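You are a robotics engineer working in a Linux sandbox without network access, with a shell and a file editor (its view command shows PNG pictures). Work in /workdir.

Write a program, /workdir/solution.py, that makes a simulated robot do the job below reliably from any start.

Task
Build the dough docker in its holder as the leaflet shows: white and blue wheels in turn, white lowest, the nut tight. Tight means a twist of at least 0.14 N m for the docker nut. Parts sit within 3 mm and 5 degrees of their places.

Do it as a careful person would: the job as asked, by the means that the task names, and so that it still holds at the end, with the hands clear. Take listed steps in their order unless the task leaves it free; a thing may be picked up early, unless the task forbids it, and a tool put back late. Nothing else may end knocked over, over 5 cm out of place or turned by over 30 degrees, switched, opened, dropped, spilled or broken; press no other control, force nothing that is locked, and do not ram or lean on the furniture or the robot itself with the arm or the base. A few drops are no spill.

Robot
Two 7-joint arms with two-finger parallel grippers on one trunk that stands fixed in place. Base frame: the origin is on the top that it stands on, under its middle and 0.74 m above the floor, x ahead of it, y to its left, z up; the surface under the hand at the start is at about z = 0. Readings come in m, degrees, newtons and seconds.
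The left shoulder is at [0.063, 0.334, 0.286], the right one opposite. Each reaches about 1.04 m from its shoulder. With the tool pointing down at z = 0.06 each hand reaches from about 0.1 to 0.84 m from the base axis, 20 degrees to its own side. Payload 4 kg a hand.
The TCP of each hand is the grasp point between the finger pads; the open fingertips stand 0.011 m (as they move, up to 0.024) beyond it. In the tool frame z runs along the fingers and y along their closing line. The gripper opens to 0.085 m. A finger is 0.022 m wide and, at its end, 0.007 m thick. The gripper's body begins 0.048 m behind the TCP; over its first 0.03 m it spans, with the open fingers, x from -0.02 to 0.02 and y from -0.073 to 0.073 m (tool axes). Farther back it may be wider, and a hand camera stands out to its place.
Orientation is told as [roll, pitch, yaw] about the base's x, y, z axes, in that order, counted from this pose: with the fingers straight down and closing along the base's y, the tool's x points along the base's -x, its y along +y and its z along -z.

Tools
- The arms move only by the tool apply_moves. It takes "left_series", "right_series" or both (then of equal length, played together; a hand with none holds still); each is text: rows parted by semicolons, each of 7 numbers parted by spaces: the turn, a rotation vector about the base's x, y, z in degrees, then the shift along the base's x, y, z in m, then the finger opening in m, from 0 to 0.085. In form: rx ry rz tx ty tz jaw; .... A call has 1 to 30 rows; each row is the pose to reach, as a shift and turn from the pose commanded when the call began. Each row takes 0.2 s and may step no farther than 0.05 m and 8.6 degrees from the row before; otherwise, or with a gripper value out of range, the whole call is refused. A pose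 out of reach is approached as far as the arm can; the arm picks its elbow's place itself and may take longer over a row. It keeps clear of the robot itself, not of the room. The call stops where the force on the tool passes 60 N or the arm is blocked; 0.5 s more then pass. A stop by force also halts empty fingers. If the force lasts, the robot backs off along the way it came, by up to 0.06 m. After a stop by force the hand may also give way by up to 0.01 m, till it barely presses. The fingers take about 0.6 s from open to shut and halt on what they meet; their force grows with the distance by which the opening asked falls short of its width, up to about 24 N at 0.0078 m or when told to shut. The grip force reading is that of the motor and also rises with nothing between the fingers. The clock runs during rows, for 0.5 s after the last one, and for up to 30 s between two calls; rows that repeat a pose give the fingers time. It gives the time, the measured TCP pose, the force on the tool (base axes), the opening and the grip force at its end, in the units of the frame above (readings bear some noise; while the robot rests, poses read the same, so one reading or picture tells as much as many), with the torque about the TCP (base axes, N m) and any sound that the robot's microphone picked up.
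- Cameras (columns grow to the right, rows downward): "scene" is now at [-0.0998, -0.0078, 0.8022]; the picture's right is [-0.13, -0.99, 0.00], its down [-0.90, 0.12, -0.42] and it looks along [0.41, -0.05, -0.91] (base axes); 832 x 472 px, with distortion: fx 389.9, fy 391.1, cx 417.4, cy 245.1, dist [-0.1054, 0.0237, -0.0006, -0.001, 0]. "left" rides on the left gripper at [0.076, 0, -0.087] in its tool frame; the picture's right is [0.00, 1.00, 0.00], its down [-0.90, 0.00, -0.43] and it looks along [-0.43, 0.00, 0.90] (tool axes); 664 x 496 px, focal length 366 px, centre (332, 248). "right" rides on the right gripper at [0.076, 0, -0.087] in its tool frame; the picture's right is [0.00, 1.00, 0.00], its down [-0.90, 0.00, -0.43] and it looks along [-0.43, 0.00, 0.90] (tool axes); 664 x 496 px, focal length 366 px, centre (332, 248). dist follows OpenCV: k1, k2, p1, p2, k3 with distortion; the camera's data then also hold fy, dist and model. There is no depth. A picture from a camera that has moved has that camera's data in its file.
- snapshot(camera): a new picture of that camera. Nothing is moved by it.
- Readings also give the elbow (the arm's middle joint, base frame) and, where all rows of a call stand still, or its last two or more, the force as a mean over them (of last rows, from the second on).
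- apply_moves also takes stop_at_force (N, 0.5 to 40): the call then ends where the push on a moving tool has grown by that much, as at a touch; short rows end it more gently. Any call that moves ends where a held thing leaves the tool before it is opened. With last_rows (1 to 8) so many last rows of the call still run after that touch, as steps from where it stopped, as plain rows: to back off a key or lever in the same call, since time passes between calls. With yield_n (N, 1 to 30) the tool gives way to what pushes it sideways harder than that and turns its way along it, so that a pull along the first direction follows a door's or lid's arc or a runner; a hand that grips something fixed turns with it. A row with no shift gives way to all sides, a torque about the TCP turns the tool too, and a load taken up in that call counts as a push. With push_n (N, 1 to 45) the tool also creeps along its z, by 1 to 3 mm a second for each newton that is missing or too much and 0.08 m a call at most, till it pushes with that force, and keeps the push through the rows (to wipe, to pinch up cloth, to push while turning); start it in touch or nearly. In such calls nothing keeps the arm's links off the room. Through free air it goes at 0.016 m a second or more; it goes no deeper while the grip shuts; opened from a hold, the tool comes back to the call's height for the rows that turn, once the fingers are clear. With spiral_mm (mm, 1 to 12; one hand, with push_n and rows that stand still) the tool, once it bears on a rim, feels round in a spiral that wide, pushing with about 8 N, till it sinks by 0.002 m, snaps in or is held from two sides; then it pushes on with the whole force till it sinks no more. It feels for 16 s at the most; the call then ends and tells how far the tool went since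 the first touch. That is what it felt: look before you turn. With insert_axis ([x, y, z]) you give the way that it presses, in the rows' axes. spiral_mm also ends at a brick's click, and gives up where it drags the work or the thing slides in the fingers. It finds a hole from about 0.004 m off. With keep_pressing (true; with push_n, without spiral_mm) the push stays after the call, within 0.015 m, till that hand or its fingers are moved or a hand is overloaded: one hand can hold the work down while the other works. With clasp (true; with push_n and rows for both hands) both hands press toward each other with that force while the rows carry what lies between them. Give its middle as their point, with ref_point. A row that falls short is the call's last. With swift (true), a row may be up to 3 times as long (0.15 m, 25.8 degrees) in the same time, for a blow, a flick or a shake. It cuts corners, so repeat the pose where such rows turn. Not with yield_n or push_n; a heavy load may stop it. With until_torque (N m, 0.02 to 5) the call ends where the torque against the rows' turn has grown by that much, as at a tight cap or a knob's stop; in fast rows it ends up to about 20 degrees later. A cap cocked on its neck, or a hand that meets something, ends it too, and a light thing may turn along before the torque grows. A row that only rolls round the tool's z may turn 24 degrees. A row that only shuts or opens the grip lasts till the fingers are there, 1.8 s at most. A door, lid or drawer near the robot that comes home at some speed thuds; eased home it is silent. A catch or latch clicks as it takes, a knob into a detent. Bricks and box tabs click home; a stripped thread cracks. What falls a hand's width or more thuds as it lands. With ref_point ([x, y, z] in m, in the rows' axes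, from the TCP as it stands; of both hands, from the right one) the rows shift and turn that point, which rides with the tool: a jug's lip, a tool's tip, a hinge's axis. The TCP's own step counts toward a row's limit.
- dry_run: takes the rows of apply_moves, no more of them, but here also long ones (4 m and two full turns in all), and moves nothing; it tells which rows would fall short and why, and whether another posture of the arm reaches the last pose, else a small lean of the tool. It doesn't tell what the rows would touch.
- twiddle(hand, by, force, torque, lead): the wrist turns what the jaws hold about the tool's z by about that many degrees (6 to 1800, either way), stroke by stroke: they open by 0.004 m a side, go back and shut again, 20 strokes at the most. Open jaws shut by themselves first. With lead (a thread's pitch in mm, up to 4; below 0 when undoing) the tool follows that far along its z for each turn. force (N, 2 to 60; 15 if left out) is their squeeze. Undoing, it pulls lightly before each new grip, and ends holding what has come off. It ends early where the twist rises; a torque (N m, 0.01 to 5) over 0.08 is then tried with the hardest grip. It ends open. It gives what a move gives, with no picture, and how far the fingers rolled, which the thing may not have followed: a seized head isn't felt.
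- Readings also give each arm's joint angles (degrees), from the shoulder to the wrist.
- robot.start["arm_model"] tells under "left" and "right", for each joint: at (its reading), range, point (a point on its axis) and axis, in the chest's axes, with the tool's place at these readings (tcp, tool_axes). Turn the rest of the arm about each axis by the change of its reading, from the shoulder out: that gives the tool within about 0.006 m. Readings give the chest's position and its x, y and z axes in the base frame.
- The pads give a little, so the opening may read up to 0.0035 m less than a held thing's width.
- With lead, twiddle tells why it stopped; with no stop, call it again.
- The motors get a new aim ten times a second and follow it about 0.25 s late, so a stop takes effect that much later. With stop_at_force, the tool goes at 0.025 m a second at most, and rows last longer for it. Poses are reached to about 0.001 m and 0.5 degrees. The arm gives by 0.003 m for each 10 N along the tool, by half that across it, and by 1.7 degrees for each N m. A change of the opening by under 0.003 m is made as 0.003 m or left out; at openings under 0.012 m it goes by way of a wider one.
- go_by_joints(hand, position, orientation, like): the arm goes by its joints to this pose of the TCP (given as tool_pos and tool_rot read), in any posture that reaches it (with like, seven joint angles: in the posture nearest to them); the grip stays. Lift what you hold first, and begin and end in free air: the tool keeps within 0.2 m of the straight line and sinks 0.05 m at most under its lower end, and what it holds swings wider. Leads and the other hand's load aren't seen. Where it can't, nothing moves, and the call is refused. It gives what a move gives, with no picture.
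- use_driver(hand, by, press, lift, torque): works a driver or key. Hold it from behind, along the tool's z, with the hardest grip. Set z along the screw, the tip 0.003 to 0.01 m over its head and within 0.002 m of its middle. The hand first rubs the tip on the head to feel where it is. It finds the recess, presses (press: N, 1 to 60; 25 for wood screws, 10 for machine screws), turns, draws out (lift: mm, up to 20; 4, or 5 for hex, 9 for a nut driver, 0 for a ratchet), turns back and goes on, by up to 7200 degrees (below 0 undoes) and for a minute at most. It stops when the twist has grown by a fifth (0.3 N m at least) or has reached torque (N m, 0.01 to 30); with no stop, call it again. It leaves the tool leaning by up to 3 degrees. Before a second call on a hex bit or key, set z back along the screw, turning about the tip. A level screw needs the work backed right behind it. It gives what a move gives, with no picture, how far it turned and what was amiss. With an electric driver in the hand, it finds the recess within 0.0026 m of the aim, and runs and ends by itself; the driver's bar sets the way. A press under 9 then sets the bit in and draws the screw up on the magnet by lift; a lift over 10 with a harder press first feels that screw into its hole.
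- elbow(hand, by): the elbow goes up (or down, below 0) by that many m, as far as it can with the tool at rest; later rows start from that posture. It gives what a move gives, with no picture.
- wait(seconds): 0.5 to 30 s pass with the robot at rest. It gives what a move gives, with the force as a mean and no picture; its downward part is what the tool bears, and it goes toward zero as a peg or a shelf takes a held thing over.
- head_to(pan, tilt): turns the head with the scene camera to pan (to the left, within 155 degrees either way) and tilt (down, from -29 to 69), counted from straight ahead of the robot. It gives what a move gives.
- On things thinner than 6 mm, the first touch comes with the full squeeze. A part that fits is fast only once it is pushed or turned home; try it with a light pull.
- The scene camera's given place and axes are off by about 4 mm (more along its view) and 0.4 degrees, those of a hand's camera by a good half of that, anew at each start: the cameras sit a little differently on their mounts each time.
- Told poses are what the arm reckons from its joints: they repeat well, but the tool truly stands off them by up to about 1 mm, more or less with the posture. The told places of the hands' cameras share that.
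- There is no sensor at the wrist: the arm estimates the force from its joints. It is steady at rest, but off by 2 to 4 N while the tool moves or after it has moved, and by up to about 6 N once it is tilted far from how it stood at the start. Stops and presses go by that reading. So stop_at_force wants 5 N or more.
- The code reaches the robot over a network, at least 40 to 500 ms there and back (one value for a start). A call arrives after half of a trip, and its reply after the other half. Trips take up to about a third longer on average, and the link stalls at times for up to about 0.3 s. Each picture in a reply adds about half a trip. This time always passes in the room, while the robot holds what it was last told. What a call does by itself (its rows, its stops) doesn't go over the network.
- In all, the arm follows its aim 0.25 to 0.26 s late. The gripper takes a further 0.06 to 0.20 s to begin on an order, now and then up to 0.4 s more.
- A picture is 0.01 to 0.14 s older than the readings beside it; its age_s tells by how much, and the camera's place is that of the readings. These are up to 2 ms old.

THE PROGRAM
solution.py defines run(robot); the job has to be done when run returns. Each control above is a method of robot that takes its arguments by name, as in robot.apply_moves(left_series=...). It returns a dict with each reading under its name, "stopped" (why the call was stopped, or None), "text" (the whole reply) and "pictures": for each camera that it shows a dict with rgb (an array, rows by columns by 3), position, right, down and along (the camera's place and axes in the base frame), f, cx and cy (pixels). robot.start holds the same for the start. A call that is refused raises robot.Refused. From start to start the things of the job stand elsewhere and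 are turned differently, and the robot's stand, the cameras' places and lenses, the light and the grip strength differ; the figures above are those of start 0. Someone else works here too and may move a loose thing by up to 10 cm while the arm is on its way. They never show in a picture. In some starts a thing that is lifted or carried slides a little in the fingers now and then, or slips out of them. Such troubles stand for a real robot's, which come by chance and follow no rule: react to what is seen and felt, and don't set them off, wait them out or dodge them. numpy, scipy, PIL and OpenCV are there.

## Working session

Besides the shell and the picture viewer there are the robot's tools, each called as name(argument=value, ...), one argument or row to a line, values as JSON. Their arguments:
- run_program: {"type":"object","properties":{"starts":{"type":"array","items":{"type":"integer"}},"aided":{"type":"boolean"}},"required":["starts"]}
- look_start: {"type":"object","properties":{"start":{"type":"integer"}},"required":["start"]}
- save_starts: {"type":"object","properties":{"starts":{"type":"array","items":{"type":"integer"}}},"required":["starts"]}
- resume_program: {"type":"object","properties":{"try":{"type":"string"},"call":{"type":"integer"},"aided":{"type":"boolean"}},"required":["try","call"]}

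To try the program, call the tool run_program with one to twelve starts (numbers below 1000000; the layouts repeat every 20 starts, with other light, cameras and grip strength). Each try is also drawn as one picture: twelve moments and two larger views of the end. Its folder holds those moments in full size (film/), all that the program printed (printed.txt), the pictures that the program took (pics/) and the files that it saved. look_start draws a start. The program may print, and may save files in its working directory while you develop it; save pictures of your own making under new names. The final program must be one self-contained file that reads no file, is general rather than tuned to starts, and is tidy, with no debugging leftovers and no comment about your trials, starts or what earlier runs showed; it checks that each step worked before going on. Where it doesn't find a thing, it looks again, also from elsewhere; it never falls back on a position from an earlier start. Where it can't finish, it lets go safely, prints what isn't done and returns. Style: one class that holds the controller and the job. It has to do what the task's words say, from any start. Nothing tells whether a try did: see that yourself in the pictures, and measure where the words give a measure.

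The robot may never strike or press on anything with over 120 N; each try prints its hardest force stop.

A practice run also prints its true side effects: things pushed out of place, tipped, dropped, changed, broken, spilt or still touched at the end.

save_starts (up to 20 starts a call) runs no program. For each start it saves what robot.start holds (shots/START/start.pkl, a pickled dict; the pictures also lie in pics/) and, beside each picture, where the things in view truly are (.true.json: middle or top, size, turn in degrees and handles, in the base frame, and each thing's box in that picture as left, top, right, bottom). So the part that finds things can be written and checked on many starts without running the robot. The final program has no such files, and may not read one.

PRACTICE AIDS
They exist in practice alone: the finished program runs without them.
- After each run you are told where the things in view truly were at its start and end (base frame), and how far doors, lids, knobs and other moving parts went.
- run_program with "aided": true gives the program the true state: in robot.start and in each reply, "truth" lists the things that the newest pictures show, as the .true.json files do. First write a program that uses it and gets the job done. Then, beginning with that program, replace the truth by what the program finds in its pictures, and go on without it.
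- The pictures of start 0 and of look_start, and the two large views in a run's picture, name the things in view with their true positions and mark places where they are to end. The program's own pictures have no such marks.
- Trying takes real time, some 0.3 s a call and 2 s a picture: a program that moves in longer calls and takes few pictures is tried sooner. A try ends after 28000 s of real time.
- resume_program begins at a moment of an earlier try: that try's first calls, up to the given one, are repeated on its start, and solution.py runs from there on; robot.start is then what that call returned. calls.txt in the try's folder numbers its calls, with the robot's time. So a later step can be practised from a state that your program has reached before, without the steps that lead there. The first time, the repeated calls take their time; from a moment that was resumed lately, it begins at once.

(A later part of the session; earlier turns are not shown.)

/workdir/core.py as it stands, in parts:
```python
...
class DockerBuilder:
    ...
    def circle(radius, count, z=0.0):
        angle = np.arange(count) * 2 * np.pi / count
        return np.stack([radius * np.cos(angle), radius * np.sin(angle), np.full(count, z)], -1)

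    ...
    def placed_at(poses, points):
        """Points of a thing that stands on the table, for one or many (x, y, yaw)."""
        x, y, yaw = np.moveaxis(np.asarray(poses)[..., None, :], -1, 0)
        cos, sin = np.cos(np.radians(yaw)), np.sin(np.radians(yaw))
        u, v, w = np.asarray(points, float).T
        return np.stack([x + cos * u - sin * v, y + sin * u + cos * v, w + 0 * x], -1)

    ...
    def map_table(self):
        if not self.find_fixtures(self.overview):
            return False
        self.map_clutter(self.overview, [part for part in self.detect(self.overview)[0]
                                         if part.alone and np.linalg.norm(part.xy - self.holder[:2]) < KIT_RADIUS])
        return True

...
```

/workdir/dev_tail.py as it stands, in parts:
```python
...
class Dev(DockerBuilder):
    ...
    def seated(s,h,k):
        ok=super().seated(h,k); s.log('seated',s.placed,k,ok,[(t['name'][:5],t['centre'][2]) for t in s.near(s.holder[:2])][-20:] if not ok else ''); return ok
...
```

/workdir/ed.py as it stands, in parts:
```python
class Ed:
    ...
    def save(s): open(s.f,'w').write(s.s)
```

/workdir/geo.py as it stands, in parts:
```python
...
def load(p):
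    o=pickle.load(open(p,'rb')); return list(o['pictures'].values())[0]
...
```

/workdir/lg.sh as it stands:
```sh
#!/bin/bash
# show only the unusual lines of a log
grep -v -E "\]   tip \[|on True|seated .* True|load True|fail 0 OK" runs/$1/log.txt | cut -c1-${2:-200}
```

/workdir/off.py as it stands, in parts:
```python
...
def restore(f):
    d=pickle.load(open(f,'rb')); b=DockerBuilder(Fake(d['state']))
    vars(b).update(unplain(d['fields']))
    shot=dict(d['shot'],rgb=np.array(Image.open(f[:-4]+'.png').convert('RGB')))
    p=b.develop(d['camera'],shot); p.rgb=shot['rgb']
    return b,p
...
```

```bash
cd /workdir && sed -n 900,1330p core.py
```

```text
        alike = sum(np.maximum(0.16 - np.linalg.norm(eyes - picture.place, axis=1), 0) for picture in earlier)
        options = []
        for hand in HANDS:
            joints, reachable = self.inverse(hand, places, attitudes)
            usable = reachable & (self.clearance(hand, joints, OPEN, planning=True) > 0.015)
            cost = self.effort(hand, joints) - 4000 * np.minimum(free, 0.02) + 300 * alike
            options += [(cost[i], hand, i) for i in np.flatnonzero(usable)]
        for _, hand, i in sorted(options)[:3]:
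            if self.approach(hand, places[i], attitudes[i], OPEN):
                return hand
        return None

    # ------------------------------------------------------------------ taking a part

    def effort(self, hand, joints):
        """Roughly the seconds that it takes to get this arm to rows of joint angles."""
        change = 0 if self.parked(self.other(hand)) else 10
        return np.abs(joints - self.joints(hand)).max(1) / 20 + change + 25 * (hand not in self.mounts)

    def grip_pose(self, part, way):
        """The pose at which the closed fingers hold this part with their tips just above the way's floor."""
        shape, attitude, lean = PARTS[part.kind], self.attitude(way.yaw, way.tilt), np.radians(way.tilt)
        tips = self.finger_reach(2 * shape.reach)
        place = self.drawn_back(np.r_[part.xy, part.top], attitude, way.floor + shape.height)
        place -= attitude @ (way.offset - 0.011 * np.sin(lean), 0, tips - 0.004)
        place[2] = way.floor + 0.0015 + tips * np.cos(lean) + 0.011 * abs(np.sin(lean))
        return place, attitude

    def flat_ways(self, part, hand, stances):
        """The ways to set the fingers round a part that lies flat on the table."""
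        pins = PARTS[part.kind].pins
        count = 4 * pins or 36
        yaws = (part.angle if pins else self.state[hand + "_tool_rot"][2]) + np.arange(count) * 360 / count
        ways = []
        for i, yaw in enumerate(yaws):
            for tilt, offset in stances:
                # A wheel is held by two pins a side, but by one where slanted pads would miss the second.
                steady = abs(tilt) <= (0 if pins == 8 else 10) and abs(offset) <= (0 if pins else 0.004)
                off_pins = abs((i if steady else i + 2) % 4 - 2) * bool(pins)
                ways.append(Item(yaw=yaw, tilt=tilt, offset=offset, floor=0.0, play=0.012, steady=steady,
                                 cost=12 * off_pins + abs(tilt) + 2000 * abs(offset) + 25 * (not steady)))
        return ways

    def stray_ways(self, part, hand, stances):
        """The ways to set the fingers across the width of a part that lies anyhow."""
        yaws = self.state[hand + "_tool_rot"][2] + np.arange(0, 360, 10)
        askew = {yaw: abs(part.axis @ self.attitude(yaw)[:, 1]) for yaw in yaws}
        return [Item(yaw=yaw, tilt=tilt, offset=offset, floor=floor, play=0.007, steady=False,
                     cost=150 * askew[yaw] + abs(tilt) + 2000 * (abs(offset) + floor))
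                for yaw in yaws if askew[yaw] < 0.25 for tilt, offset in stances for floor in FLOORS
                if floor < part.top - PARTS[part.kind].height / 2 - 0.001]

    def grips(self, part, hand, ways):
        """Those of these ways in which this hand can take this part, each with its pose and cost."""
        places, attitudes = map(np.array, zip(*(self.grip_pose(part, way) for way in ways)))
        opening = 2 * PARTS[part.kind].reach + ways[0].play
        others = [other for other in self.parts_but(part) if np.linalg.norm(other.xy - part.xy) < 0.15]
        usable, room = np.arange(len(ways)), np.ones(len(ways))
        for z in (0.0, 0.025, 0.05, 0.085, 0.13, TRAVEL_Z - places[:, 2]):
            joints, reachable = self.inverse(hand, self.drawn_back(places, attitudes, places[:, 2] + z)[usable],
                                             attitudes[usable])
            room[usable] = np.minimum(room[usable], self.clearance(hand, joints, opening, None, others, planning=True))
            keep = reachable & (room[usable] > 0.002)
            usable, joints = usable[keep], joints[keep]
            if not len(usable):
                return []
        onward = np.abs(joints - self.inverse(hand, *self.look_pose())[0]).max(1) / 20
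        cost = self.effort(hand, joints) + onward + 3000 * np.maximum(0.012 - room[usable], 0)
        cost += 400 * min(np.linalg.norm(part.xy - self.holder[:2]), 0.13)
        # A grip counts as failed where the camera would not see the part, or where a like one did fail.
        top = np.r_[part.xy, part.top]
        eyes = self.drawn_back(places, attitudes, places[:, 2] + HOVER) + attitudes @ CAMERA
        failed = 1 * (self.distance(top + np.linspace(0.1, 1, 16)[:, None, None] * (eyes - top)).min(0) < 0.004)
        for mishap in self.mishaps_at(part.xy):
            likeness = (attitudes * mishap.attitude).sum(1)
            failed += (likeness[:, 0] > 0.8) & (likeness[:, 2] > 0.997)
            cost += 20
        return [Item(hand=hand, part=part, place=places[i], attitude=attitudes[i], opening=opening, tilt=ways[i].tilt,
                     steady=ways[i].steady, room=room[i], failed=failed[i], cost=seconds + ways[i].cost + 60 * failed[i])
                for i, seconds in zip(usable, cost)]

    def mishaps_at(self, xy):
        return [mishap for mishap in self.mishaps if np.linalg.norm(mishap.xy - xy) < 0.012]

    def trouble_at(self, xy):
        return sum(mishap.weight for mishap in self.mishaps_at(xy))

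    def note_mishap(self, xy, attitude=np.eye(3), weight=1):
        self.mishaps.append(Item(xy=xy, attitude=attitude, weight=weight))

    def best_grip(self, parts, ways):
        """The best grip on any of these parts, with the fingers upright if that can be."""
        best = None
        for stances in STANCES:
            options = [grip for part in parts for hand in HANDS for grip in self.grips(part, hand, ways(part, hand, stances))]
            best = min(options + [best] * bool(best), key=lambda grip: grip.cost, default=None)
            if best and best.room > 0.005 and not best.failed:
                break
        return best

    def plan_grip(self, kind):
        """How to take a part of this kind. One that the stack will hem in, or that lies on another, goes first."""
        def urgent(part):
            return (np.linalg.norm(part.xy - self.holder[:2]) < 0.085
                    or any(np.linalg.norm(part.xy - other.xy) < PARTS[kind].reach + PARTS[other.kind].reach
                           for other in self.parts_but(part)))

        parts = self.usable_parts(kind)
        first = self.best_grip([part for part in parts if urgent(part) and not self.trouble_at(part.xy)], self.flat_ways)
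        return first or self.best_grip(parts, self.flat_ways)

    def hover_over(self, grip):
        """Takes the open fingers to above the grip, from where the camera shows the part."""
        return self.approach(grip.hand, self.drawn_back(grip.place, grip.attitude, grip.place[2] + HOVER),
                             grip.attitude, grip.opening)

    def pinch(self, hand, kind, middle, tilt):
        """Shuts the fingers on the part whose middle is there, and lifts it. Tells whether they got it."""
        place, attitude = self.tool_pose(hand)
        self.held[hand] = Item(kind=kind, tilt=tilt, middle=attitude.T @ (middle - place) * (1, 0, 1))
        self.slide(hand, jaw=0)
        if not self.holds(hand):
            self.let_go(hand)
            return False
        self.rise(hand)
        return True

    def take_up(self, grip):
        """Looks at the part from above and, if it lies as planned, takes and lifts it."""
        hand, part = grip.hand, grip.part
        planned = Item(**vars(part))
        if not self.hover_over(grip):
            self.note_mishap(part.xy, grip.attitude)
            return False
        part.range = np.inf
        picture = self.take(hand)
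        self.note(picture)
        if part.range == np.inf:
            self.note_mishap(part.xy, grip.attitude, weight=3)
            self.parts = self.parts_but(part)
            for xy in self.strays(picture, part.kind):
                if np.linalg.norm(xy - part.xy) < 0.02:
                    self.rescue(part.kind, xy)
            return False
        turned = abs(((part.angle - planned.angle) * PARTS[part.kind].pins + 180) % 360 - 180) > 50
        shift = np.r_[part.xy - planned.xy, 0]
        joints = self.inverse(hand, grip.place + shift, grip.attitude)[0]
        room = self.clearance(hand, joints, grip.opening, None, self.parts_but(part))[0]
        if part.kind != planned.kind or turned or np.linalg.norm(shift) > 0.002 or room < min(grip.room - 0.001, 0.005):
            return False
        self.slide(hand, self.drawn_back(grip.place + shift, grip.attitude, grip.place[2] + 0.018))
        arrived = self.slide(hand, grip.place + shift, step=0.004, stop_at_force=7)
        top, contrast = self.fit_ring(self.take(hand), self.rims(part.kind), np.r_[part.xy, part.top], 0.004)
        if (arrived and contrast > 0.3 and np.linalg.norm(top[:2] - part.xy) < 0.003
                and self.pinch(hand, part.kind, top - UP * part.top / 2, grip.tilt)):
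            self.parts = self.parts_but(part)
            return True
        self.slide(hand, self.drawn_back(*self.aim[hand], grip.place[2] + HOVER))
        self.note_mishap(part.xy, grip.attitude)
        return False

    def rescue(self, kind, xy):
        """Takes a fallen part that stands on its rim or leans on something, and lays it flat on the table."""
        for _ in range(3 if kind in self.astray else 0):
            grip = self.aim_at_stray(kind, xy)
            if grip is None:
                return
            hand, part = grip.hand, grip.part
            self.slide(hand, grip.place, step=0.003, stop_at_force=7)
            across, _, along = part.axis @ grip.attitude
            middle = np.r_[part.xy, part.top - PARTS[kind].height / 2]
            if (np.linalg.norm(self.aim[hand][0] - grip.place) < 0.006
                    and self.pinch(hand, kind, middle, -np.degrees(np.arctan(across / along)))):
                self.parts = self.parts_but(part)
                self.give_up_load(hand)
                return
            self.rise(hand)
            xy = part.xy
            self.note_mishap(xy, grip.attitude, weight=4)

    def aim_at_stray(self, kind, xy):
        """Looks at a part that lies anyhow from several sides and takes a hand over it; gives the grip, or None."""
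        pictures = []
        for _ in range(3):
            hand = self.turn_camera_on(np.r_[xy, 0.015], pictures)
            pictures += [self.take(hand)] if hand else []
        for _ in range(2):
            middle, axis, fit = self.fit_pose(pictures, kind, xy) if pictures else (None, None, 0)
            grip = fit > 0.22 and self.best_grip(
                [Item(kind=kind, xy=middle[:2], top=middle[2] + PARTS[kind].height / 2, axis=axis)], self.stray_ways)
            if not grip or not self.hover_over(grip):
                self.note_mishap(xy, weight=8)
                return None
            pictures.append(self.take(grip.hand))
        return grip

    def let_go(self, hand):
        load, self.held[hand] = self.held[hand], None
        self.astray.append(load.kind)
        self.slide(hand, jaw=2 * PARTS[load.kind].reach + 0.012)

    def fetch(self, kind):
        """Gets a part of this kind into a hand, level, and gives that hand."""
        for _ in range(24):
            grip = self.plan_grip(kind) or self.search(kind)
            if grip is None:
                break
            if grip.hand not in self.mounts:
                self.calibrate(grip.hand)
            elif self.take_up(grip):
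                if grip.steady:
                    return grip.hand
                self.set_down(grip.hand)
        raise RuntimeError(f"no {kind} could be found and taken")

    def set_down(self, hand):
        """Lays the held part on a free spot of the table, where it can be taken from above."""
        load = self.held[hand]
        spots = self.grid(np.arange(0.16, 0.5, 0.02), np.arange(-0.3, 0.3, 0.02), [0.01]).reshape(-1, 3)
        free = np.minimum(self.distance(spots, self.parts), 0.09)
        spots = spots[np.argsort(0.1 * np.linalg.norm(spots - self.aim[hand][0], axis=1) - free)[:40]]
        attitudes = np.array([self.attitude(yaw, np.clip(load.tilt, -45, 45)) for yaw in range(0, 360, 20)])
        for spot in spots:
            places = np.r_[spot[:2], PARTS[load.kind].height / 2] - attitudes @ load.middle
            usable = self.inverse(hand, spot, self.attitude(180))[1]
            for z in (places[:, 2], TRAVEL_Z):
                joints, reachable = self.inverse(hand, self.drawn_back(places, attitudes, z), attitudes)
                usable = usable & reachable & (self.clearance(hand, joints, OPEN, None, self.parts, True) > 0.012)
            if not usable.any():
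                continue
            i = np.argmin(np.where(usable, self.effort(hand, joints), np.inf))
            if self.approach(hand, self.drawn_back(places[i], attitudes[i], places[i, 2] + 0.035), attitudes[i]):
                if self.holds(hand):
                    self.slide(hand, places[i] - 0.0005 * UP, step=0.002, stop_at_force=6)
                    self.parts.append(Item(kind=load.kind, xy=spot[:2], top=PARTS[load.kind].height,
                                           angle=0.0, range=np.inf))
                self.let_go(hand)
                self.rise(hand)
                return
        raise RuntimeError(f"there is no room to put the {load.kind} down")

    # ------------------------------------------------------------------ putting a part on the axle

    def see_load(self, hand, picture):
        """Measures how the held part sits in the fingers. Tells whether it was seen."""
        load = self.held[hand]
        place, attitude = self.tool_pose(hand)
        fits = []
        for change in (0, *np.arange(-27, 28, 3)):
            level = attitude @ self.attitude(0, load.tilt + change).T
            half = level[:, 2] * PARTS[load.kind].height / 2
            top, fit = self.fit_ring(picture, self.rims(load.kind), place + attitude @ load.middle + half,
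                                     (0.009, 0.002), level, depth=0.008)
            fits.append((fit + 0.06 * (change == 0), load.tilt + change, top - half))
            if fits[0][0] > 0.56:
                break
        fit, tilt, middle = max(fits, key=lambda fit: fit[0])
        if fit < 0.3:
            # Laid down at this slant, it falls flat however it sits in the fingers.
            load.tilt = 40.0
            return False
        load.tilt, load.middle = tilt, attitude.T @ (middle - place)
        return True

    def onto_tip(self, hand):
        """Feels the held part's hole onto the axle's tip. Tells whether it went on."""
        load = self.held[hand]
        for attempt, peck in enumerate(PECKS):
            if attempt < 3 or attempt % 3 == 0:
                if not self.approach(hand, *self.look_pose(tilt=load.tilt)) or not self.holds(hand):
                    return False
                picture = self.take(hand)
                if not self.see_load(hand, picture) or abs(load.tilt) > 12:
                    return False
                tip = self.find_tip(picture, self.tip, 0.003)
                self.tip = self.tip if tip is None else tip
            attitude = self.attitude(180, load.tilt)
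            touch = np.r_[self.tip + peck, TIP_Z + PARTS[load.kind].height / 2] - attitude @ load.middle
            self.slide(hand, touch + 0.004 * UP, attitude)
            for _ in range(3):
                if not self.holds(hand):
                    return False
                self.slide(hand, touch - 0.008 * UP, step=0.0015, stop_at_force=6)
                sunk = touch[2] - self.tool_pose(hand)[0][2]
                if sunk > -0.002:
                    break
            if sunk > 0.003 and self.holds(hand):
                return True
            self.slide(hand, touch + 0.004 * UP)
        return False

    def on_axle(self, hand, kind, top):
        """Whether a part of this kind shows on the axle with its top at this height."""
        shape = PARTS[kind]
        for yaw in (180, 140):
            self.approach(hand, *self.look_pose(yaw, back=0.0))
            picture = self.take(hand)
            middle, fit = self.fit_ring(picture, [(shape.face, 0, 0)], np.r_[self.tip, top], 0.0015)
            ring = self.circle(shape.face - 0.003, 36) + middle
            if self.sample(picture, picture.tones[shape.tone], ring[None]).mean() > 0.6 and (shape.pins or fit > 0.32):
                return True
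        return False

    def give_up_load(self, hand):
        """Puts the held part back on the table, or opens the fingers if it has gone. Tells whether it was held."""
        self.rise(hand)
        if self.holds(hand):
            self.set_down(hand)
            return True
        self.let_go(hand)
        return False

    def add(self, kind):
        """Puts the next part of the stack on the axle."""
        for _ in range(8):
            hand = self.fetch(kind)
            if self.onto_tip(hand):
                place, attitude = self.aim[hand]
                underside = (attitude @ self.held[hand].middle)[2] - PARTS[kind].height / 2
                lowest = max(TIP_Z - PALM, self.stack_top() - underside + 0.001)
                self.slide(hand, (*place[:2], min(lowest, place[2])), step=0.005, stop_at_force=10)
                self.let_go(hand)
                self.slide(hand, (*place[:2], TRAVEL_Z))
            elif self.give_up_load(hand):
                continue
            # A part that slipped from the fingers may have fallen onto the axle as well.
            if self.on_axle(hand, kind, self.stack_top(self.placed + 1)):
                self.placed += 1
                self.astray.remove(kind)
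                return
            self.search(kind, STACK[self.placed:].count(kind))
        raise RuntimeError(f"the {kind} could not be put on the axle")

    # ------------------------------------------------------------------ the nut

    def twiddle(self, hand, by, **options):
        """Turns the nut; gives how far the fingers rolled and whether something stopped them."""
        try:
            reply = self.call("twiddle", hand=hand, by=by, lead=np.sign(by) * 1000 * PITCH, force=15, **options)
        except self.robot.Refused:
            reply = {**self.call("wait", seconds=0.5), "fingers rolled": 0.0, "stopped": "refused"}
        self.aim[hand], self.jaw[hand] = self.tool_pose(hand), self.gap(hand)
        return abs(reply["fingers rolled"]), bool(reply["stopped"])

    def round_nut(self, hand, turned):
        """Brings the open fingers upright round the nut, which has been turned this far, without rolling the wrist."""
        underside = NUT_TOP - PARTS["nut"].height + PITCH * max(NUT_TURN - turned, 0) / 360
        place = np.r_[self.tip, underside + 0.001 + self.finger_reach(2 * PARTS["nut"].reach)]
        self.slide(hand, place, self.attitude(self.state[hand + "_tool_rot"][2]), NUT_OPENING, step=0.004)

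    def measure_twist(self, hand):
        """Leans on the nut by small turns, with the hardest grip; gives the twist that it withstood."""
        def reading():
            return self.call("wait", seconds=0.5)[hand + "_torque"][2]

        self.slide(hand, jaw=0)
        rest, twists = reading(), [0.0, 0.0]
        while len(twists) < 16 and min(twists[-2:]) < TIGHTEN:
            self.slide(hand, attitude=self.turn("z", -0.35) @ self.aim[hand][1])
            twists.append(reading() - rest)
        self.slide(hand, jaw=NUT_OPENING)
        return np.minimum(twists[:-1], twists[1:]).max()

    def run_nut_down(self, hand):
        """Turns the nut that sits on the axle's tip until it stops; gives its twist and how far it was turned."""
        self.round_nut(hand, 0)
        self.slide(hand, jaw=0)
        self.slide(hand, self.aim[hand][0] - 0.004 * UP, step=0.001, stop_at_force=5)
        turned = twist = 0.0
        for _ in range(16):
            self.slide(hand, jaw=0)
            if self.gap(hand) < 2 * PARTS["nut"].reach - 0.003:
                break
            angle, stopped = self.twiddle(hand, 300, torque=TIGHTEN)
            turned += angle
            self.round_nut(hand, turned)
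            if stopped and angle < 20 or turned > NUT_TURN + 300:
                twist = self.measure_twist(hand)
                if twist > TIGHT + 0.03:
                    break
        self.slide(hand, jaw=NUT_OPENING)
        self.rise(hand)
        return twist, turned

    def take_nut_off(self, hand, turned):
        """Undoes a nut that did not go home and lays it on the table."""
        self.approach(hand, *self.look_pose(back=0.0), NUT_OPENING)
        self.round_nut(hand, turned)
        self.held[hand] = Item(kind="nut", tilt=0.0, middle=np.array([0, 0, 0.018]))
        self.slide(hand, jaw=0)
        if self.holds(hand):
            self.twiddle(hand, -min(turned + 360, 1800))
            self.slide(hand, jaw=0)
        self.give_up_load(hand)

    def fasten(self):
        """Screws the nut on; gives the twist that it withstands."""
        for _ in range(6):
            hand = self.fetch("nut")
            if self.onto_tip(hand):
                self.let_go(hand)
            elif self.give_up_load(hand) or not self.on_axle(hand, "nut", NUT_TOP + PITCH * NUT_TURN / 360):
                continue
            twist, turned = self.run_nut_down(hand)
            if turned > 0.7 * NUT_TURN and twist >= TIGHT:
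                return twist
            if turned > 0.7 * NUT_TURN and self.on_axle(hand, "nut", NUT_TOP):
                raise RuntimeError(f"the nut is on, but withstands only {twist:.2f} N m")
            self.take_nut_off(hand, turned)
        raise RuntimeError("the nut could not be screwed on")

    # ------------------------------------------------------------------ the job

    def build(self):
        try:
            self.survey()
            for kind in STACK:
                self.add(kind)
            print(f"The dough docker is built; its nut withstands {self.fasten():.2f} N m.")
        except Exception as trouble:
            print(f"Stopped: {trouble}. Not done: {', '.join(STACK[self.placed:] + ['nut'])}.")
        for hand in HANDS:
            self.stand_clear(hand)

    def stand_clear(self, hand):
        try:
            if self.held[hand]:
                self.give_up_load(hand)
            self.park(hand)
        except (RuntimeError, self.robot.Refused) as trouble:
            print(f"The {hand} hand is not parked: {trouble}.")
```

```bash
cd /workdir && cat dev_base.py xfull2.py xres.py ed.py off.py
```

```text
# ---------------------------------------------------------------- dev only
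import pickle, time, traceback
NAME={'end disc':'end disc','white pin wheel':'white wheel','blue pin wheel':'blue wheel','wheel spacer':'spacer','docker nut':'nut'}
def mm(v): return np.round(np.asarray(v,float)*1000,1).tolist()
class Dev(DockerBuilder):
    n=0; ncall=0; out=open('log.txt','w')
    def log(s,*a): s.out.write(' '.join(map(str,(f"[{s.ncall} {s.state['t']:.0f}]",*a)))+'\n'); s.out.flush()
    def call(s,control,**k):
        s.ncall+=1
        try: r=super().call(control,**k)
        except s.robot.Refused as e:
            s.log('REFUSED',control,str(e)[:150]); raise
        x=[l for l in r['text'].split('\n') if not l.startswith(('left','right','chest','head','t:','stopped','stops so'))]
        if control!='snapshot' and (r['stopped'] or x):
            h=k.get('hand') or ('left' if 'left_series' in k else 'right')
            s.log('  ',control,'STOP' if r['stopped'] else '',(r['stopped'] or '').replace('stopped in ','').replace('the force on the tool','force')[:110],r[h+'_tool_pos'],r[h+'_contact_force'],[l[:200] for l in x])
        if control=='snapshot':
            s.n+=1
            import sys
            who=s.who
            d={k2:v for k2,v in vars(s).items() if k2 not in('robot','clutter','overview','state')}
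            st={k2:v for k2,v in s.state.items() if k2!='pictures'}
            def plain(v):
                if isinstance(v,Item): return {'__item__':{a:plain(b) for a,b in vars(v).items()}}
                if isinstance(v,dict): return {a:plain(b) for a,b in v.items()}
                if isinstance(v,list): return [plain(b) for b in v]
                return v
            shot={a:b for a,b in r['pictures'][k['camera']].items() if a!='rgb'}
            name=f"d{s.ncall:04d}_{who}_{k['camera']}"
            pickle.dump(dict(fields=plain(d),state=st,shot=shot,camera=k['camera']),open(name+'.pkl','wb'))
            cv2.imwrite(name+'.png',r['pictures'][k['camera']]['rgb'][...,::-1])
        return r
    def near(s,xy,r=0.02):
        return [t for t in s.state.get('truth',[]) if t['name'] in NAME and np.linalg.norm(np.array(t['centre'][:2])-xy)<r]
    def survey(s):
        super().survey(); s.log('survey',mm(s.holder[:2]),s.leaflet,{k:sum(p.kind==k for p in s.parts) for k in PARTS})
    def calibrate(s,h):
        super().calibrate(h); s.log('calibrated',h,{c:(mm(m[:3]),np.degrees(m[3:]).round(2).tolist()) for c,m in s.mounts.items()},'holder',mm(s.holder[:2]),{k:sum(p.kind==k for p in s.parts) for k in PARTS})
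    def find_tip(s,p,g,w):
        t=super().find_tip(p,g,w); s.log('  tip',None if t is None else mm(t)); return t
    def search(s,k,count=1):
        s.log('SEARCH',k,count); s.want=k; g=super().search(k,count); s.log('search ->',bool(g)); return g
    def note(s,p):
        r=super().note(p)
        if p.camera=='scene' and getattr(s,'want',None): s.log('  truth',[(mm(t['centre']),t['tilt']) for t in s.state.get('truth',[]) if NAME.get(t['name'])==s.want and np.linalg.norm(np.array(t['centre'][:2])-s.holder[:2])>0.004])
        return r
    def twiddle(s,h,by,**k):
        t=time.time(); r=super().twiddle(h,by,**k); s.log('  tw real',round(time.time()-t),s.state[h+'_torque'],s.state[h+'_tool_rot'],s.gap(h)); return r
    def take(s,c):
        import sys
        s.who=sys._getframe(1).f_code.co_name
        
        return super().take(c)
    def set_down(s,h):
        s.log('SET DOWN',h); super().set_down(h)
    def take_up(s,g):
        x0=g.part.xy.copy(); ok=super().take_up(g)
        s.log('take',g.hand,g.part.kind,mm(x0),'moved',mm(g.part.xy-x0),f"yaw {s.state[g.hand+'_tool_rot'][2]:.0f} tilt {g.tilt} room {g.room*1000:.0f} fail {len(s.mishaps_at(g.part.xy))}",'OK' if ok else 'no',s.gap(g.hand))
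        return ok
    def see_load(s,h,p):
        m0=s.held[h].middle.copy(); ok=super().see_load(h,p); s.log('  load',ok,mm(m0),'->',mm(s.held[h].middle),s.held[h].tilt,s.gap(h)); return ok
    def onto_tip(s,h):
        ok=super().onto_tip(h); s.log('  on',ok); return ok
    def on_axle(s,h,k,z):
        ok=super().on_axle(h,k,z); s.log('seated',s.placed,k,ok,[(t['name'][:5],t['centre'][2]) for t in s.near(s.holder[:2])][-20:] if not ok else ''); return ok
import os
def start_no():
    import re
    return int(re.search(r'start(\d+)',os.getcwd()).group(1))
class Dev2(Dev):
    def measure_twist(s,h):
        t=super().measure_twist(h); s.log('TWIST',t); return t
def run(robot):
    b=Dev2(robot); t=time.time()
    try:
        if start_no()==41:
            b.survey(); h=b.fetch('nut'); b.onto_tip(h); b.let_go(h); b.round_nut(h,0); b.slide(h,jaw=0)
            b.slide(h,b.aim[h][0]-0.004*UP,step=0.001,stop_at_force=5)
            b.twiddle(h,600,torque=0.2); b.round_nut(h,600); b.rise(h)
            b.log('on tip?',b.on_axle(h,'nut',NUT_TOP+PITCH*(NUT_TURN-600)/360))
            b.take_nut_off(h,600); b.log('OFF'); b.park(h)
            h=b.fetch('nut'); b.onto_tip(h); b.let_go(h); b.rise(h)
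            b.log('on tip?',b.on_axle(h,'nut',NUT_TOP+PITCH*NUT_TURN/360))
            b.log(b.run_nut_down(h))
        else: b.build()
    except Exception: print(traceback.format_exc()[-900:]); b.log(traceback.format_exc())
    print('real',round(time.time()-t))
import os
def start_no():
    import re
    return int(re.search(r'start(\d+)',os.getcwd()).group(1))
class Res(Dev):
    def fit_pose(s,P,k,xy):
        m,a,f=super().fit_pose(P,k,xy); s.log('  pose',k,len(P),mm(xy),'->',mm(m),a.round(2).tolist(),round(f,2),'truth',[(t['name'][:5],mm(t['centre']),t['tilt']) for t in s.near(m[:2],0.03)]); return m,a,f
    def aim_at_stray(s,k,xy):
        g=super().aim_at_stray(k,xy); s.log('STRAY',k,mm(xy),g and (g.hand,g.tilt,mm(g.place),round(g.room*1000))); return g
    def pinch(s,h,k,m,t):
        ok=super().pinch(h,k,m,t)
        if not ok or abs(t)>9: s.log('  pinch',ok,round(t),s.gap(h))
        return ok
    def search(s,k,count=1):
        s.log('SEARCH',k,count); s.want=k; n=s.n; g=DockerBuilder.search(s,k,count); s.log('search ->',bool(g),'views',s.n-n); return g
    def measure_twist(s,h):
        t=super().measure_twist(h); s.log('TWIST',t); return t
    def drop(b,hand,rng):
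        kind=b.held[hand].kind
        for _ in range(5):
            ang=rng.uniform(0,2*np.pi); u=np.array([np.cos(ang),np.sin(ang),0])
            r=rng.choice([0.015,0.025,0.04,0.04,0.05,0.06]); a=rng.uniform(0,2*np.pi) if r!=0.04 else np.pi
            p=np.r_[b.tip+r*np.array([np.cos(a),np.sin(a)]),TRAVEL_Z]
            v=rng.choice([0.0,0.0,0.015]); at=b.attitude(180+rng.uniform(-30,30),rng.choice([0,0,4,8]))
            if b.approach(hand,p-2*v*u,at): break
        w=2*PARTS[kind].reach+0.012
        rows='; '.join('0 0 0 %.4f %.4f 0 %.4f'%(*(u[:2]*v*k),w) for k in range(1,5))
        b.jaw[hand]=w; b.call('apply_moves',**{hand+'_series':rows}); b.aim[hand]=(b.tool_pose(hand)[0],at)
        b.log('DROP',kind,mm(p[:2]-b.tip),v)
def run(robot):
    b=Res(robot); t=time.time(); s=start_no(); rng=np.random.default_rng(s); done=0
    try:
        b.survey()
        n=int(rng.choice([2,4,6,8]))
        for kind in STACK[:n]: b.add(kind)
        for i in range(24):
            kind=str(rng.choice(STACK[n:]+['nut','nut','end disc']))
            hand=b.fetch(kind); b.drop(hand,rng); b.give_up_load(hand)
            if b.on_axle(hand,kind,b.stack_top()+PARTS[kind].height): b.log('FELL ON AXLE'); break
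            want=(STACK[n:]+['nut']).count(kind)
            b.search(kind,want)
            if len(b.usable_parts(kind))<want: b.log('MISSING',kind); print('missing',kind); break
            done+=1
            if time.time()-t>2100: break
    except Exception: print(traceback.format_exc()[-300:]); b.log(traceback.format_exc())
    for h in HANDS: b.stand_clear(h)
    b.who='end'; b.call('snapshot',camera='scene'); b.log('END',[(t['name'][:5],mm(t['centre']),t['tilt']) for t in b.state['truth'] if t['name'] in NAME and np.linalg.norm(t['centre'][:2]-b.tip)>0.004 and (t['centre'][2]>0.007 or 2<t['tilt']<178)])
    print('drops',done,'real',round(time.time()-t))
class Ed:
    def __init__(s,f='core.py'): s.f=f; s.s=open(f).read()
    def rep(s,a,b,n=1):
        assert s.s.count(a)==n,(s.s.count(a),a); s.s=s.s.replace(a,b)
    def method(s,name,new):
        i=s.s.index(f'    def {name}('); import re
        m=re.search(r'\n(    def |    @|    # -----|\n\ndef |\ndef )',s.s[i+10:]); j=i+10+m.start()+1 if m else len(s.s)
        s.s=s.s[:i]+(new.strip('\n')+'\n\n' if new else '')+s.s[j:]
    def save(s): open(s.f,'w').write(s.s)
import pickle,json,numpy as np,sys,time,importlib
import core
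from core import *
class Fake:
    Refused=RuntimeError
    def __init__(s,st): s.start=st
NAME={'end disc':'end disc','white pin wheel':'white wheel','blue pin wheel':'blue wheel','wheel spacer':'spacer','docker nut':'nut'}
import glob,cv2
from PIL import Image, ImageDraw
def unplain(v):
    if isinstance(v,dict) and '__item__' in v: return Item(**{a:unplain(b) for a,b in v['__item__'].items()})
    if isinstance(v,dict): return {a:unplain(b) for a,b in v.items()}
    if isinstance(v,list): return [unplain(b) for b in v]
    return v
def restore(f):
    d=pickle.load(open(f,'rb')); b=DockerBuilder(Fake(d['state']))
    vars(b).update(unplain(d['fields']))
    shot=dict(d['shot'],rgb=np.array(Image.open(f[:-4]+'.png').convert('RGB')))
    p=b.develop(d['camera'],shot); p.rgb=shot['rgb']
    return b,p
def tile(b,p,centre,r,rings=(),txt='',size=220):
    px=b.project(p,np.array(centre)); rp=r*p.focal[0]/((np.array(centre)-p.place)@p.axes[:,2])
    k=size/(2*rp); M=np.array([[k,0,size/2-k*px[0]],[0,k,size/2-k*px[1]]])
    im=Image.fromarray(cv2.warpAffine(p.rgb,M,(size,size),flags=cv2.INTER_CUBIC)); D=ImageDraw.Draw(im)
    for pts,col in rings:
        for u,v in (b.project(p,pts)-px)*k+size/2: D.point((u,v),fill=col)
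    D.text((1,1),txt,fill=(255,0,0)); return im
def sheet(ims,out='/tmp/a.png',cols=7):
    w=ims[0].width;M=Image.new('RGB',(w*cols,w*max(1,(len(ims)+cols-1)//cols)))
    for k,i in enumerate(ims): M.paste(i,((k%cols)*w,(k//cols)*w))
    M.save(out)
def mm(v): return np.round(np.asarray(v,float)*1000,1).tolist()
def restore_full(f):
    b,p=restore(f); d=f.rsplit('/',1)[0]
    b0,p0=restore(sorted(glob.glob(d+'/d*_survey_scene.pkl'))[-1]); b0.mounts=b.mounts; b0.overview=p0; b0.map_table()
    b.clutter=b0.clutter; b.overview=p0
    return b,p
```

```bash
cd /workdir && ./lg.sh 016_start43 230 | tail -60
```

```text
[4 10] survey [349.4, -131.0] [ 0.4724 -0.151  -0.75  ] {'end disc': 2, 'white wheel': 3, 'blue wheel': 3, 'spacer': 5, 'nut': 1}
[19 36] calibrated right {'right': ([-0.2, -1.2, 2.0], [-0.21, 0.08, 0.11]), 'scene': ([2.2, -2.7, 6.4], [-0.32, 0.04, 0.03])} holder [344.6, -132.9] {'end disc': 2, 'white wheel': 3, 'blue wheel': 3, 'spacer': 5, 'nut': 1}
[57 102] take right spacer [243.2, -65.2] moved [0.0, 0.0] yaw -150 tilt 0 room 38 fail 1 no 0.0328
[59 104] take right spacer [217.8, -102.0] moved [-4.1, -6.3] yaw -150 tilt 0 room 40 fail 0 no 0.0328
[108 177] calibrated left {'right': ([-0.2, -1.2, 2.0], [-0.21, 0.08, 0.11]), 'scene': ([2.2, -2.7, 6.4], [-0.32, 0.04, 0.03]), 'left': ([2.3, -0.5, -3.2], [-0.2, 0.09, 0.17])} holder [344.6, -132.9] {'end disc': 1, 'white wheel':
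[155 253]    apply_moves   [0.3055, -0.1316, 0.2349] [0.1, -1.8, -1.3] ['heard: thud']
[155 253] DROP end disc [-40.0, 0.0] 0.0
[160 258] seated 6 end disc False [('end d', 0.042), ('white', 0.051), ('blue ', 0.071), ('wheel', 0.081), ('white', 0.091), ('wheel', 0.061)]
[160 258] SEARCH end disc 1
[162 262]   truth [([216.0, -103.0, 4.0], 0)]
[162 262] search -> True views 1
[173 280]    apply_moves   [0.3446, -0.0422, 0.2354] [-0.8, -2.3, -1.2] ['heard: thud']
[173 280] DROP blue wheel [-5.2, 59.8] 0.015
[178 285] seated 6 blue wheel False [('white', 0.051), ('blue ', 0.071), ('wheel', 0.081), ('white', 0.091)]
[178 285] SEARCH blue wheel 2
[180 289]   truth [([103.0, 168.0, 5.0], 0), ([349.0, -55.0, 5.0], 0)]
[180 289] search -> True views 1
[191 308]    apply_moves   [0.3342, -0.1404, 0.2349] [-2.1, -0.8, -1.1] ['heard: thud']
[191 308] DROP spacer [-40.0, 0.0] 0.015
[196 313] seated 6 spacer False [('white', 0.051), ('blue ', 0.071), ('wheel', 0.081), ('white', 0.091)]
[196 313] SEARCH spacer 3
[198 317]   truth [([78.0, -200.0, 5.0], 0), ([283.0, -306.0, 5.0], 0), ([354.0, -203.0, 19.0], 180)]
[210 336]   pose spacer 3 [98.0, -205.1] -> [78.3, -200.9, 5.0] [0.02, 0.03, 1.0] 0.8 truth [('wheel', [78.0, -200.0, 5.0], 0)]
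[214 352]   pose spacer 4 [98.0, -205.1] -> [78.3, -200.8, 4.9] [-0.07, 0.06, 1.0] 0.67 truth [('wheel', [78.0, -200.0, 5.0], 0)]
[216 356] STRAY spacer [98.0, -205.1] ('left', 0, [78.3, -200.8, 25.7], 15)
[219 363] SET DOWN left
[244 403]   pose spacer 3 [555.9, -362.0] -> [538.4, -362.2, 23.7] [-0.07, -1.0, 0.05] 0.23 truth []
[244 403] STRAY spacer [555.9, -362.0] None
[259 430]   pose spacer 3 [299.6, -315.9] -> [283.5, -306.3, 5.0] [-0.02, -0.0, 1.0] 0.81 truth [('wheel', [283.0, -306.0, 5.0], 0)]
[265 450]   pose spacer 4 [299.6, -315.9] -> [283.4, -306.2, 5.3] [-0.03, -0.01, 1.0] 0.67 truth [('wheel', [283.0, -306.0, 5.0], 0)]
[267 453] STRAY spacer [299.6, -315.9] ('left', -8, [282.2, -306.4, 27.0], 13)
[270 461] SET DOWN left
[301 538]    go_by_joints STOP stopped (right hand): force passed its limit at 63 N (the readings are from after the stop); the commanded pos [0.6515, -0.2209, 0.3564] [-0.1, 2.1, -2.9] []
[302 540]    go_by_joints STOP stopped (right hand): force passed its limit at 63 N (the readings are from after the stop); the commanded pos [0.6501, -0.2235, 0.3438] [0.2, 2.5, -3.4] []
[303 546]    go_by_joints STOP stopped (right hand): force passed its limit at 60 N (the readings are from after the stop); the commanded pos [0.635, -0.2268, 0.3685] [-1.2, 1.2, 0.8] []
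[305 557]    go_by_joints STOP stopped (right hand): force passed its limit at 60 N (the readings are from after the stop); the commanded pos [0.631, -0.2158, 0.3665] [-0.4, 1.2, 1.6] []
[306 559]    go_by_joints STOP stopped (right hand): force passed its limit at 60 N (the readings are from after the stop); the commanded pos [0.6395, -0.2166, 0.3597] [-3.0, 0.2, 2.7] []
[324 592]   pose spacer 3 [-77.4, -94.6] -> [-96.1, -79.7, 23.6] [-0.88, -0.01, 0.47] -0.07 truth []
[324 592] STRAY spacer [-77.4, -94.6] None
[335 609]   pose spacer 3 [157.8, -180.2] -> [160.4, -200.0, 5.0] [0.06, 0.02, 1.0] 0.78 truth [('wheel', [161.0, -200.0, 5.0], 0)]
[339 627]   pose spacer 4 [157.8, -180.2] -> [160.6, -199.5, 4.6] [-0.03, 0.05, 1.0] 0.7 truth [('wheel', [161.0, -200.0, 5.0], 0)]
[343 639] STRAY spacer [157.8, -180.2] ('left', 0, [160.6, -199.5, 25.7], 30)
[346 647] SET DOWN left
[367 696]   pose spacer 3 [143.3, -210.1] -> [160.5, -200.3, 5.3] [0.02, 0.02, 1.0] 0.81 truth [('wheel', [161.0, -200.0, 5.0], 0)]
[371 710]   pose spacer 4 [143.3, -210.1] -> [160.5, -200.0, 4.5] [-0.0, 0.05, 1.0] 0.74 truth [('wheel', [161.0, -200.0, 5.0], 0)]
[375 723] STRAY spacer [143.3, -210.1] ('left', 0, [160.5, -200.0, 25.7], 15)
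[378 730] SET DOWN left
[396 761]   pose spacer 3 [176.4, -211.6] -> [160.2, -200.5, 4.7] [0.0, 0.07, 1.0] 0.79 truth [('wheel', [160.0, -200.0, 5.0], 0)]
[400 774]   pose spacer 4 [176.4, -211.6] -> [160.3, -200.2, 5.3] [-0.01, 0.04, 1.0] 0.75 truth [('wheel', [160.0, -200.0, 5.0], 0)]
[402 778] STRAY spacer [176.4, -211.6] ('left', 0, [160.3, -200.2, 25.7], 21)
[405 785] SET DOWN left
[414 805] search -> True views 53
[414 805] MISSING spacer
[416 811] END [('wheel', [354.0, -203.0, 19.0], 180)]
```

```bash
cd /workdir && for s in 42 45 46 48; do echo == $s; ./lg.sh 016_start$s 260 | tail -5; done
```

```text
== 42
[227 401] search -> True views 1
[240 426]    apply_moves   [0.3745, -0.0839, 0.2354] [-0.8, 0.3, 0.9] ['heard: thud']
[240 426] DROP white wheel [29.8, -52.1] 0.0
[243 428] FELL ON AXLE
[245 431] END [('white', [426.0, -78.0, 10.0], 18)]
== 45
[216 402]   truth [([298.0, 192.0, 4.0], 180)]
[216 402] search -> True views 1
[227 426] DROP blue wheel [-40.0, 0.0] 0.0
[230 429] FELL ON AXLE
[232 432] END []
== 46
[214 377] search -> True views 1
[225 398]    apply_moves   [0.3278, -0.0825, 0.235] [0.2, 1.6, 1.6] ['heard: thud']
[225 398] DROP white wheel [33.1, -50.1] 0.0
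[228 401] FELL ON AXLE
[230 405] END [('wheel', [345.0, 284.0, 10.0], 90)]
== 48
[186 322] search -> True views 1
[197 342]    apply_moves   [0.3412, -0.0014, 0.2349] [0.5, 0.2, 1.1] ['heard: thud']
[197 342] DROP white wheel [13.5, 6.6] 0.015
[200 344] FELL ON AXLE
[202 347] END [('white', [434.0, -198.0, 8.0], 10)]
```

```bash
cd /workdir && for s in 42 45 46 48; do grep -c "seated.*True" runs/016_start$s/log.txt;  grep "seated.*True" runs/016_start$s/log.txt | tail -2; done; sed -n '/^\[27[0-9] /,/^\[32[0-9] /p' runs/016_start43/log.txt | cut -c1-250; ls runs/016_start43 | sed -n '1,200p' | grep -E "d0(29|30|31)" ; sed -n 295,310p runs/016_start43/calls.txt | cut -c1-330
```

```text
3
[53 103] seated 1 white wheel True 
[243 428] seated 2 white wheel True 
9
[180 334] seated 7 blue wheel True 
[230 429] seated 8 blue wheel True 
7
[125 227] seated 5 white wheel True 
[228 401] seated 6 white wheel True 
3
[55 104] seated 1 white wheel True 
[200 344] seated 2 white wheel True 
[270 461] SET DOWN left
[301 538]    go_by_joints STOP stopped (right hand): force passed its limit at 63 N (the readings are from after the stop); the commanded pos [0.6515, -0.2209, 0.3564] [-0.1, 2.1, -2.9] []
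[302 540]    go_by_joints STOP stopped (right hand): force passed its limit at 63 N (the readings are from after the stop); the commanded pos [0.6501, -0.2235, 0.3438] [0.2, 2.5, -3.4] []
[303 546]    go_by_joints STOP stopped (right hand): force passed its limit at 60 N (the readings are from after the stop); the commanded pos [0.635, -0.2268, 0.3685] [-1.2, 1.2, 0.8] []
[305 557]    go_by_joints STOP stopped (right hand): force passed its limit at 60 N (the readings are from after the stop); the commanded pos [0.631, -0.2158, 0.3665] [-0.4, 1.2, 1.6] []
[306 559]    go_by_joints STOP stopped (right hand): force passed its limit at 60 N (the readings are from after the stop); the commanded pos [0.6395, -0.2166, 0.3597] [-3.0, 0.2, 2.7] []
[324 592]   pose spacer 3 [-77.4, -94.6] -> [-96.1, -79.7, 23.6] [-0.88, -0.01, 0.47] -0.07 truth []
d0290_search_right.pkl
d0290_search_right.png
d0293_search_right.pkl
d0293_search_right.png
d0296_search_right.pkl
d0296_search_right.png
d0298_search_right.pkl
d0298_search_right.png
d0309_search_right.pkl
d0309_search_right.png
d0312_search_right.pkl
d0312_search_right.png
d0315_search_right.pkl
d0315_search_right.png
d0318_aim_at_stray_right.pkl
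d0318_aim_at_stray_right.png
295 516.7 s apply_moves
296 516.8 s snapshot
297 519.6 s apply_moves
298 519.8 s snapshot
299 522.3 s go_by_joints
300 536.9 s go_by_joints
301 538.2 s go_by_joints
302 539.7 s go_by_joints
303 546.2 s go_by_joints
304 553.0 s go_by_joints
305 556.9 s go_by_joints
306 558.7 s go_by_joints
307 563.3 s go_by_joints
308 564.2 s apply_moves
309 564.4 s snapshot
310 572.3 s go_by_joints
```

```bash
cd /workdir && cat > t31.py <<'E'
from off import *
ims=[Image.open(f'runs/016_start43/{n}.png').convert('RGB').resize((664,496)) for n in ['d0198_search_scene','d0296_search_right','d0298_search_right','d0309_search_right']]
M=Image.new('RGB',(1328,992))
for k,i in enumerate(ims): M.paste(i,((k%2)*664,(k//2)*496))
M.save('/tmp/a.png')
for n in ['d0296_search_right','d0298_search_right','d0309_search_right','d0312_search_right']:
    d=pickle.load(open(f'runs/016_start43/{n}.pkl','rb')); s=d['state']; print(n,s['right_tool_pos'],s['right_tool_rot'],s['right_joint angles'],s['left_joint angles'])
E
python3 t31.py; ls runs/016_start43 | grep -v "^d0" 
```

```text
d0296_search_right [0.387, -0.2853, 0.2346] [0.2, -0.1, -59.8] [7.0, 7.9, -0.6, 112.4, 0.1, 59.6, 112.5] [-0.7, -24.9, -0.1, 84.0, -0.7, 65.0, 90.6]
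d0298_search_right [0.5221, -0.2953, 0.235] [0.0, 0.0, -59.8] [4.1, 24.5, 0.0, 88.8, 0.0, 66.7, 116.1] [-0.7, -24.9, -0.1, 84.0, -0.7, 65.0, 90.6]
d0309_search_right [0.1866, -0.1705, 0.235] [0.2, -0.1, -30.3] [47.3, -9.6, -3.3, 129.3, -0.6, 60.0, 99.4] [-0.6, -25.0, 0.0, 84.0, -0.6, 65.0, 90.6]
d0312_search_right [0.5421, -0.4151, 0.2353] [0.0, 0.1, 150.1] [-9.6, 27.7, 0.9, 83.5, -0.3, 68.7, -19.4] [-0.6, -25.0, 0.0, 84.0, -0.6, 65.0, 90.6]
calls.txt
film
film.png
log.txt
pics
printed.txt
solution.py
```

View /tmp/a.png

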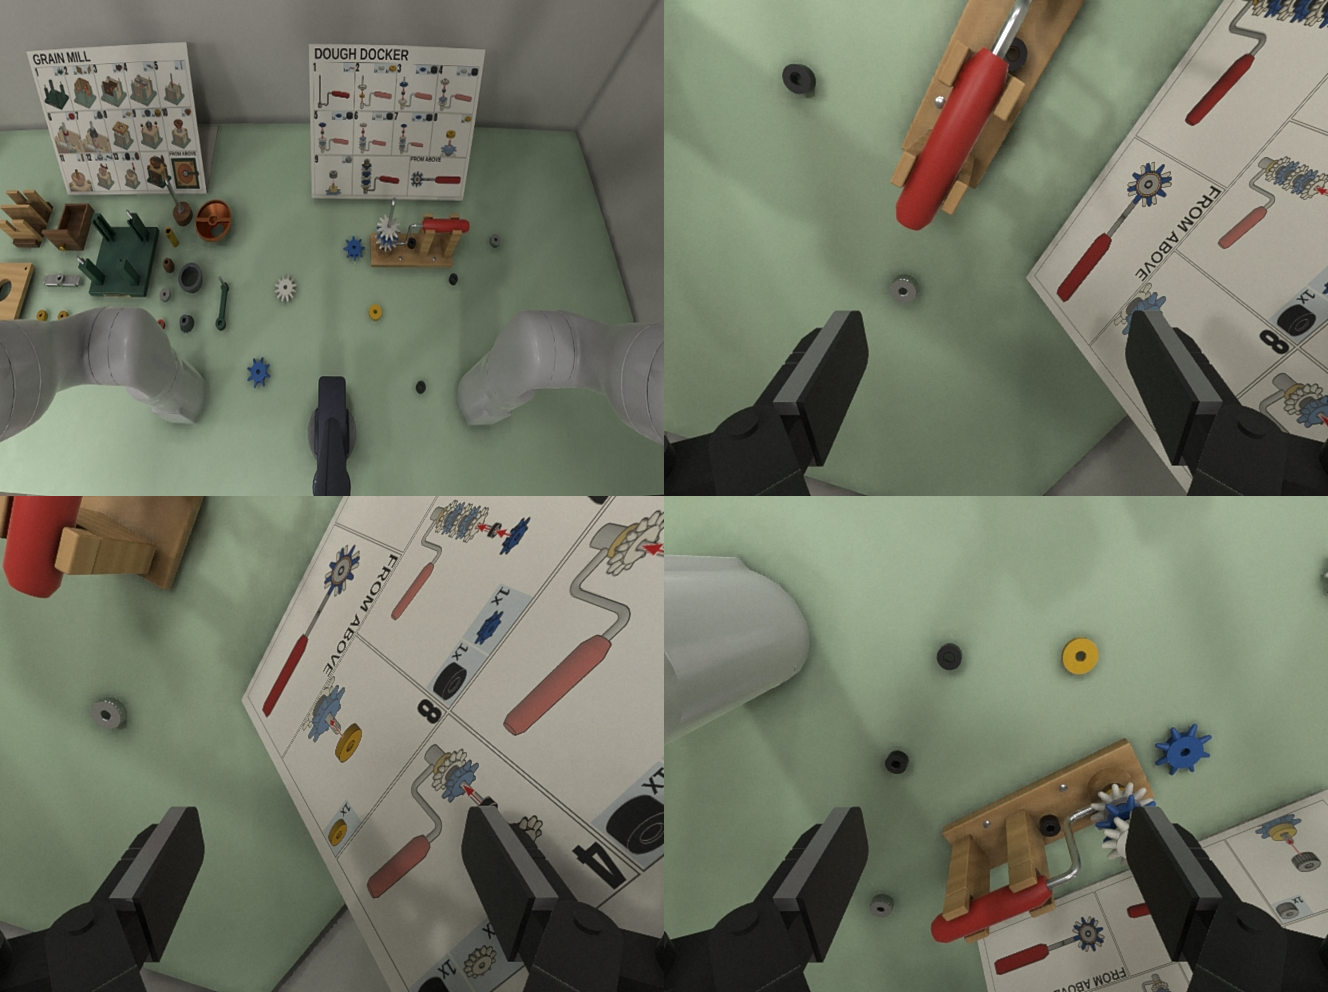

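```bash
cd /workdir && cat t5.py | head -30; cat > t32.py <<'E'
from off import *
ims=[]
for f in sorted(glob.glob('runs/01[256]_start*/d*_survey_scene.pkl')):
    s=int(f.split('start')[1].split('/')[0])
    if s%20 in [i[0] for i in ims]: continue
    b,p=restore(f); b.overview=p; b.map_table()
    F=b.clutter.field[:,:,35]<0
    im=np.zeros((100,190,3),np.uint8); im[b.clutter.unseen]=(60,60,60); im[b.clutter.taken]=(0,120,0); im[F]=(255,0,0)
    def px(xy): return tuple(np.round((np.array(xy)-b.clutter.origin[:2])/0.01).astype(int)[::-1].tolist())
    L=b.leaflet
    q=b.placed_at(L,[(0,-.21,0),(0,.21,0),(.153,.21,0),(.153,-.21,0)])
    cv2.polylines(im,[np.array([px(v[:2]) for v in q])],True,(255,255,0))
    cv2.circle(im,px(b.holder[:2]),2,(0,255,255))
    im=cv2.resize(im[::-1,::-1],None,fx=2,fy=2,interpolation=0); cv2.putText(im,str(s),(2,14),0,0.5,(255,255,255))
    ims.append((s%20,im)); print(s,L.round(3))
M=np.zeros((200*5,380*4,3),np.uint8)
for k,(s,im) in enumerate(ims): M[(k//4)*200:(k//4+1)*200,(k%4)*380:(k%4+1)*380]=im
Image.fromarray(M).save('/tmp/a.png')
E
python3 t32.py
```

```text
from off import *
import collections
for s in range(20):
    st=pickle.load(open(f'shots/{s}/start.pkl','rb')); b=DockerBuilder(Fake(st))
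    th=sum((json.load(open(f'shots/{s}/pics/000_{c}.true.json'))['things'] for c in ('scene','left','right')),[])
    b.overview=b.develop('scene',st['pictures']['scene']); b.map_table(); b.note(b.overview)
    T={(NAME[x['name']],tuple(x['centre'][:2]),x['yaw']) for x in th if x['name'] in NAME}
    false=[(p.kind,p.xy.round(2).tolist()) for p in b.parts if min(np.linalg.norm(p.xy-t[1]) for t in T)>0.022]
    n=len(b.parts)
    fr=[x for x in th if x['name']=='docker frame'][0]['centre'];lf=[x for x in th if x['name']=='leaflet']
    b.holder=np.array([fr[0],fr[1]+0.089,0]); b.leaflet=np.array([lf[0]['centre'][0]-0.0965,lf[0]['centre'][1],0]) if lf else b.leaflet
    b.parts=[Item(kind=k,xy=np.array(xy),top=PARTS[k].height,angle=yaw,failures=0) for k,xy,yaw in T]
    out=[];t=time.time()
    for p in b.parts:
        g=[max([x.room for h in HANDS for x in b.grips(p,h,b.flat_ways(p,h,st_))],default=0) for st_ in STANCES]
        if g[0]<0.005: out.append(f"{p.kind[:5]} {[int(v*1000) for v in g]}")
    print(s,n,len(T),false,[int(b.inverse(h,*b.look_pose())[1][0]) for h in HANDS],out,f'{time.time()-t:.0f}s')
1 [ 0.523 -0.017 -0.375]
11 [ 0.465 -0.186 -2.625]
13 [0.528 0.014 0.   ]
15 [0.465 0.147 1.275]
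16 [ 0.529 -0.101  0.3  ]
18 [ 0.421 -0.046  0.15 ]
2 [ 0.472 -0.057  0.075]
3 [ 0.473 -0.152 -0.6  ]
6 [ 0.412 -0.037  0.9  ]
9 [0.478 0.068 1.35 ]
20 [ 0.428 -0.125  2.475]
24 [ 0.525  0.019 -0.3  ]
25 [0.526 0.103 0.225]
27 [ 0.464 -0.197  2.325]
28 [ 0.486 -0.125 -0.6  ]
30 [0.514 0.003 0.   ]
32 [ 0.502 -0.003 -0.3  ]
34 [0.48  0.053 0.75 ]
37 [ 0.476 -0.104 -1.5  ]
39 [0.457 0.002 1.125]
```

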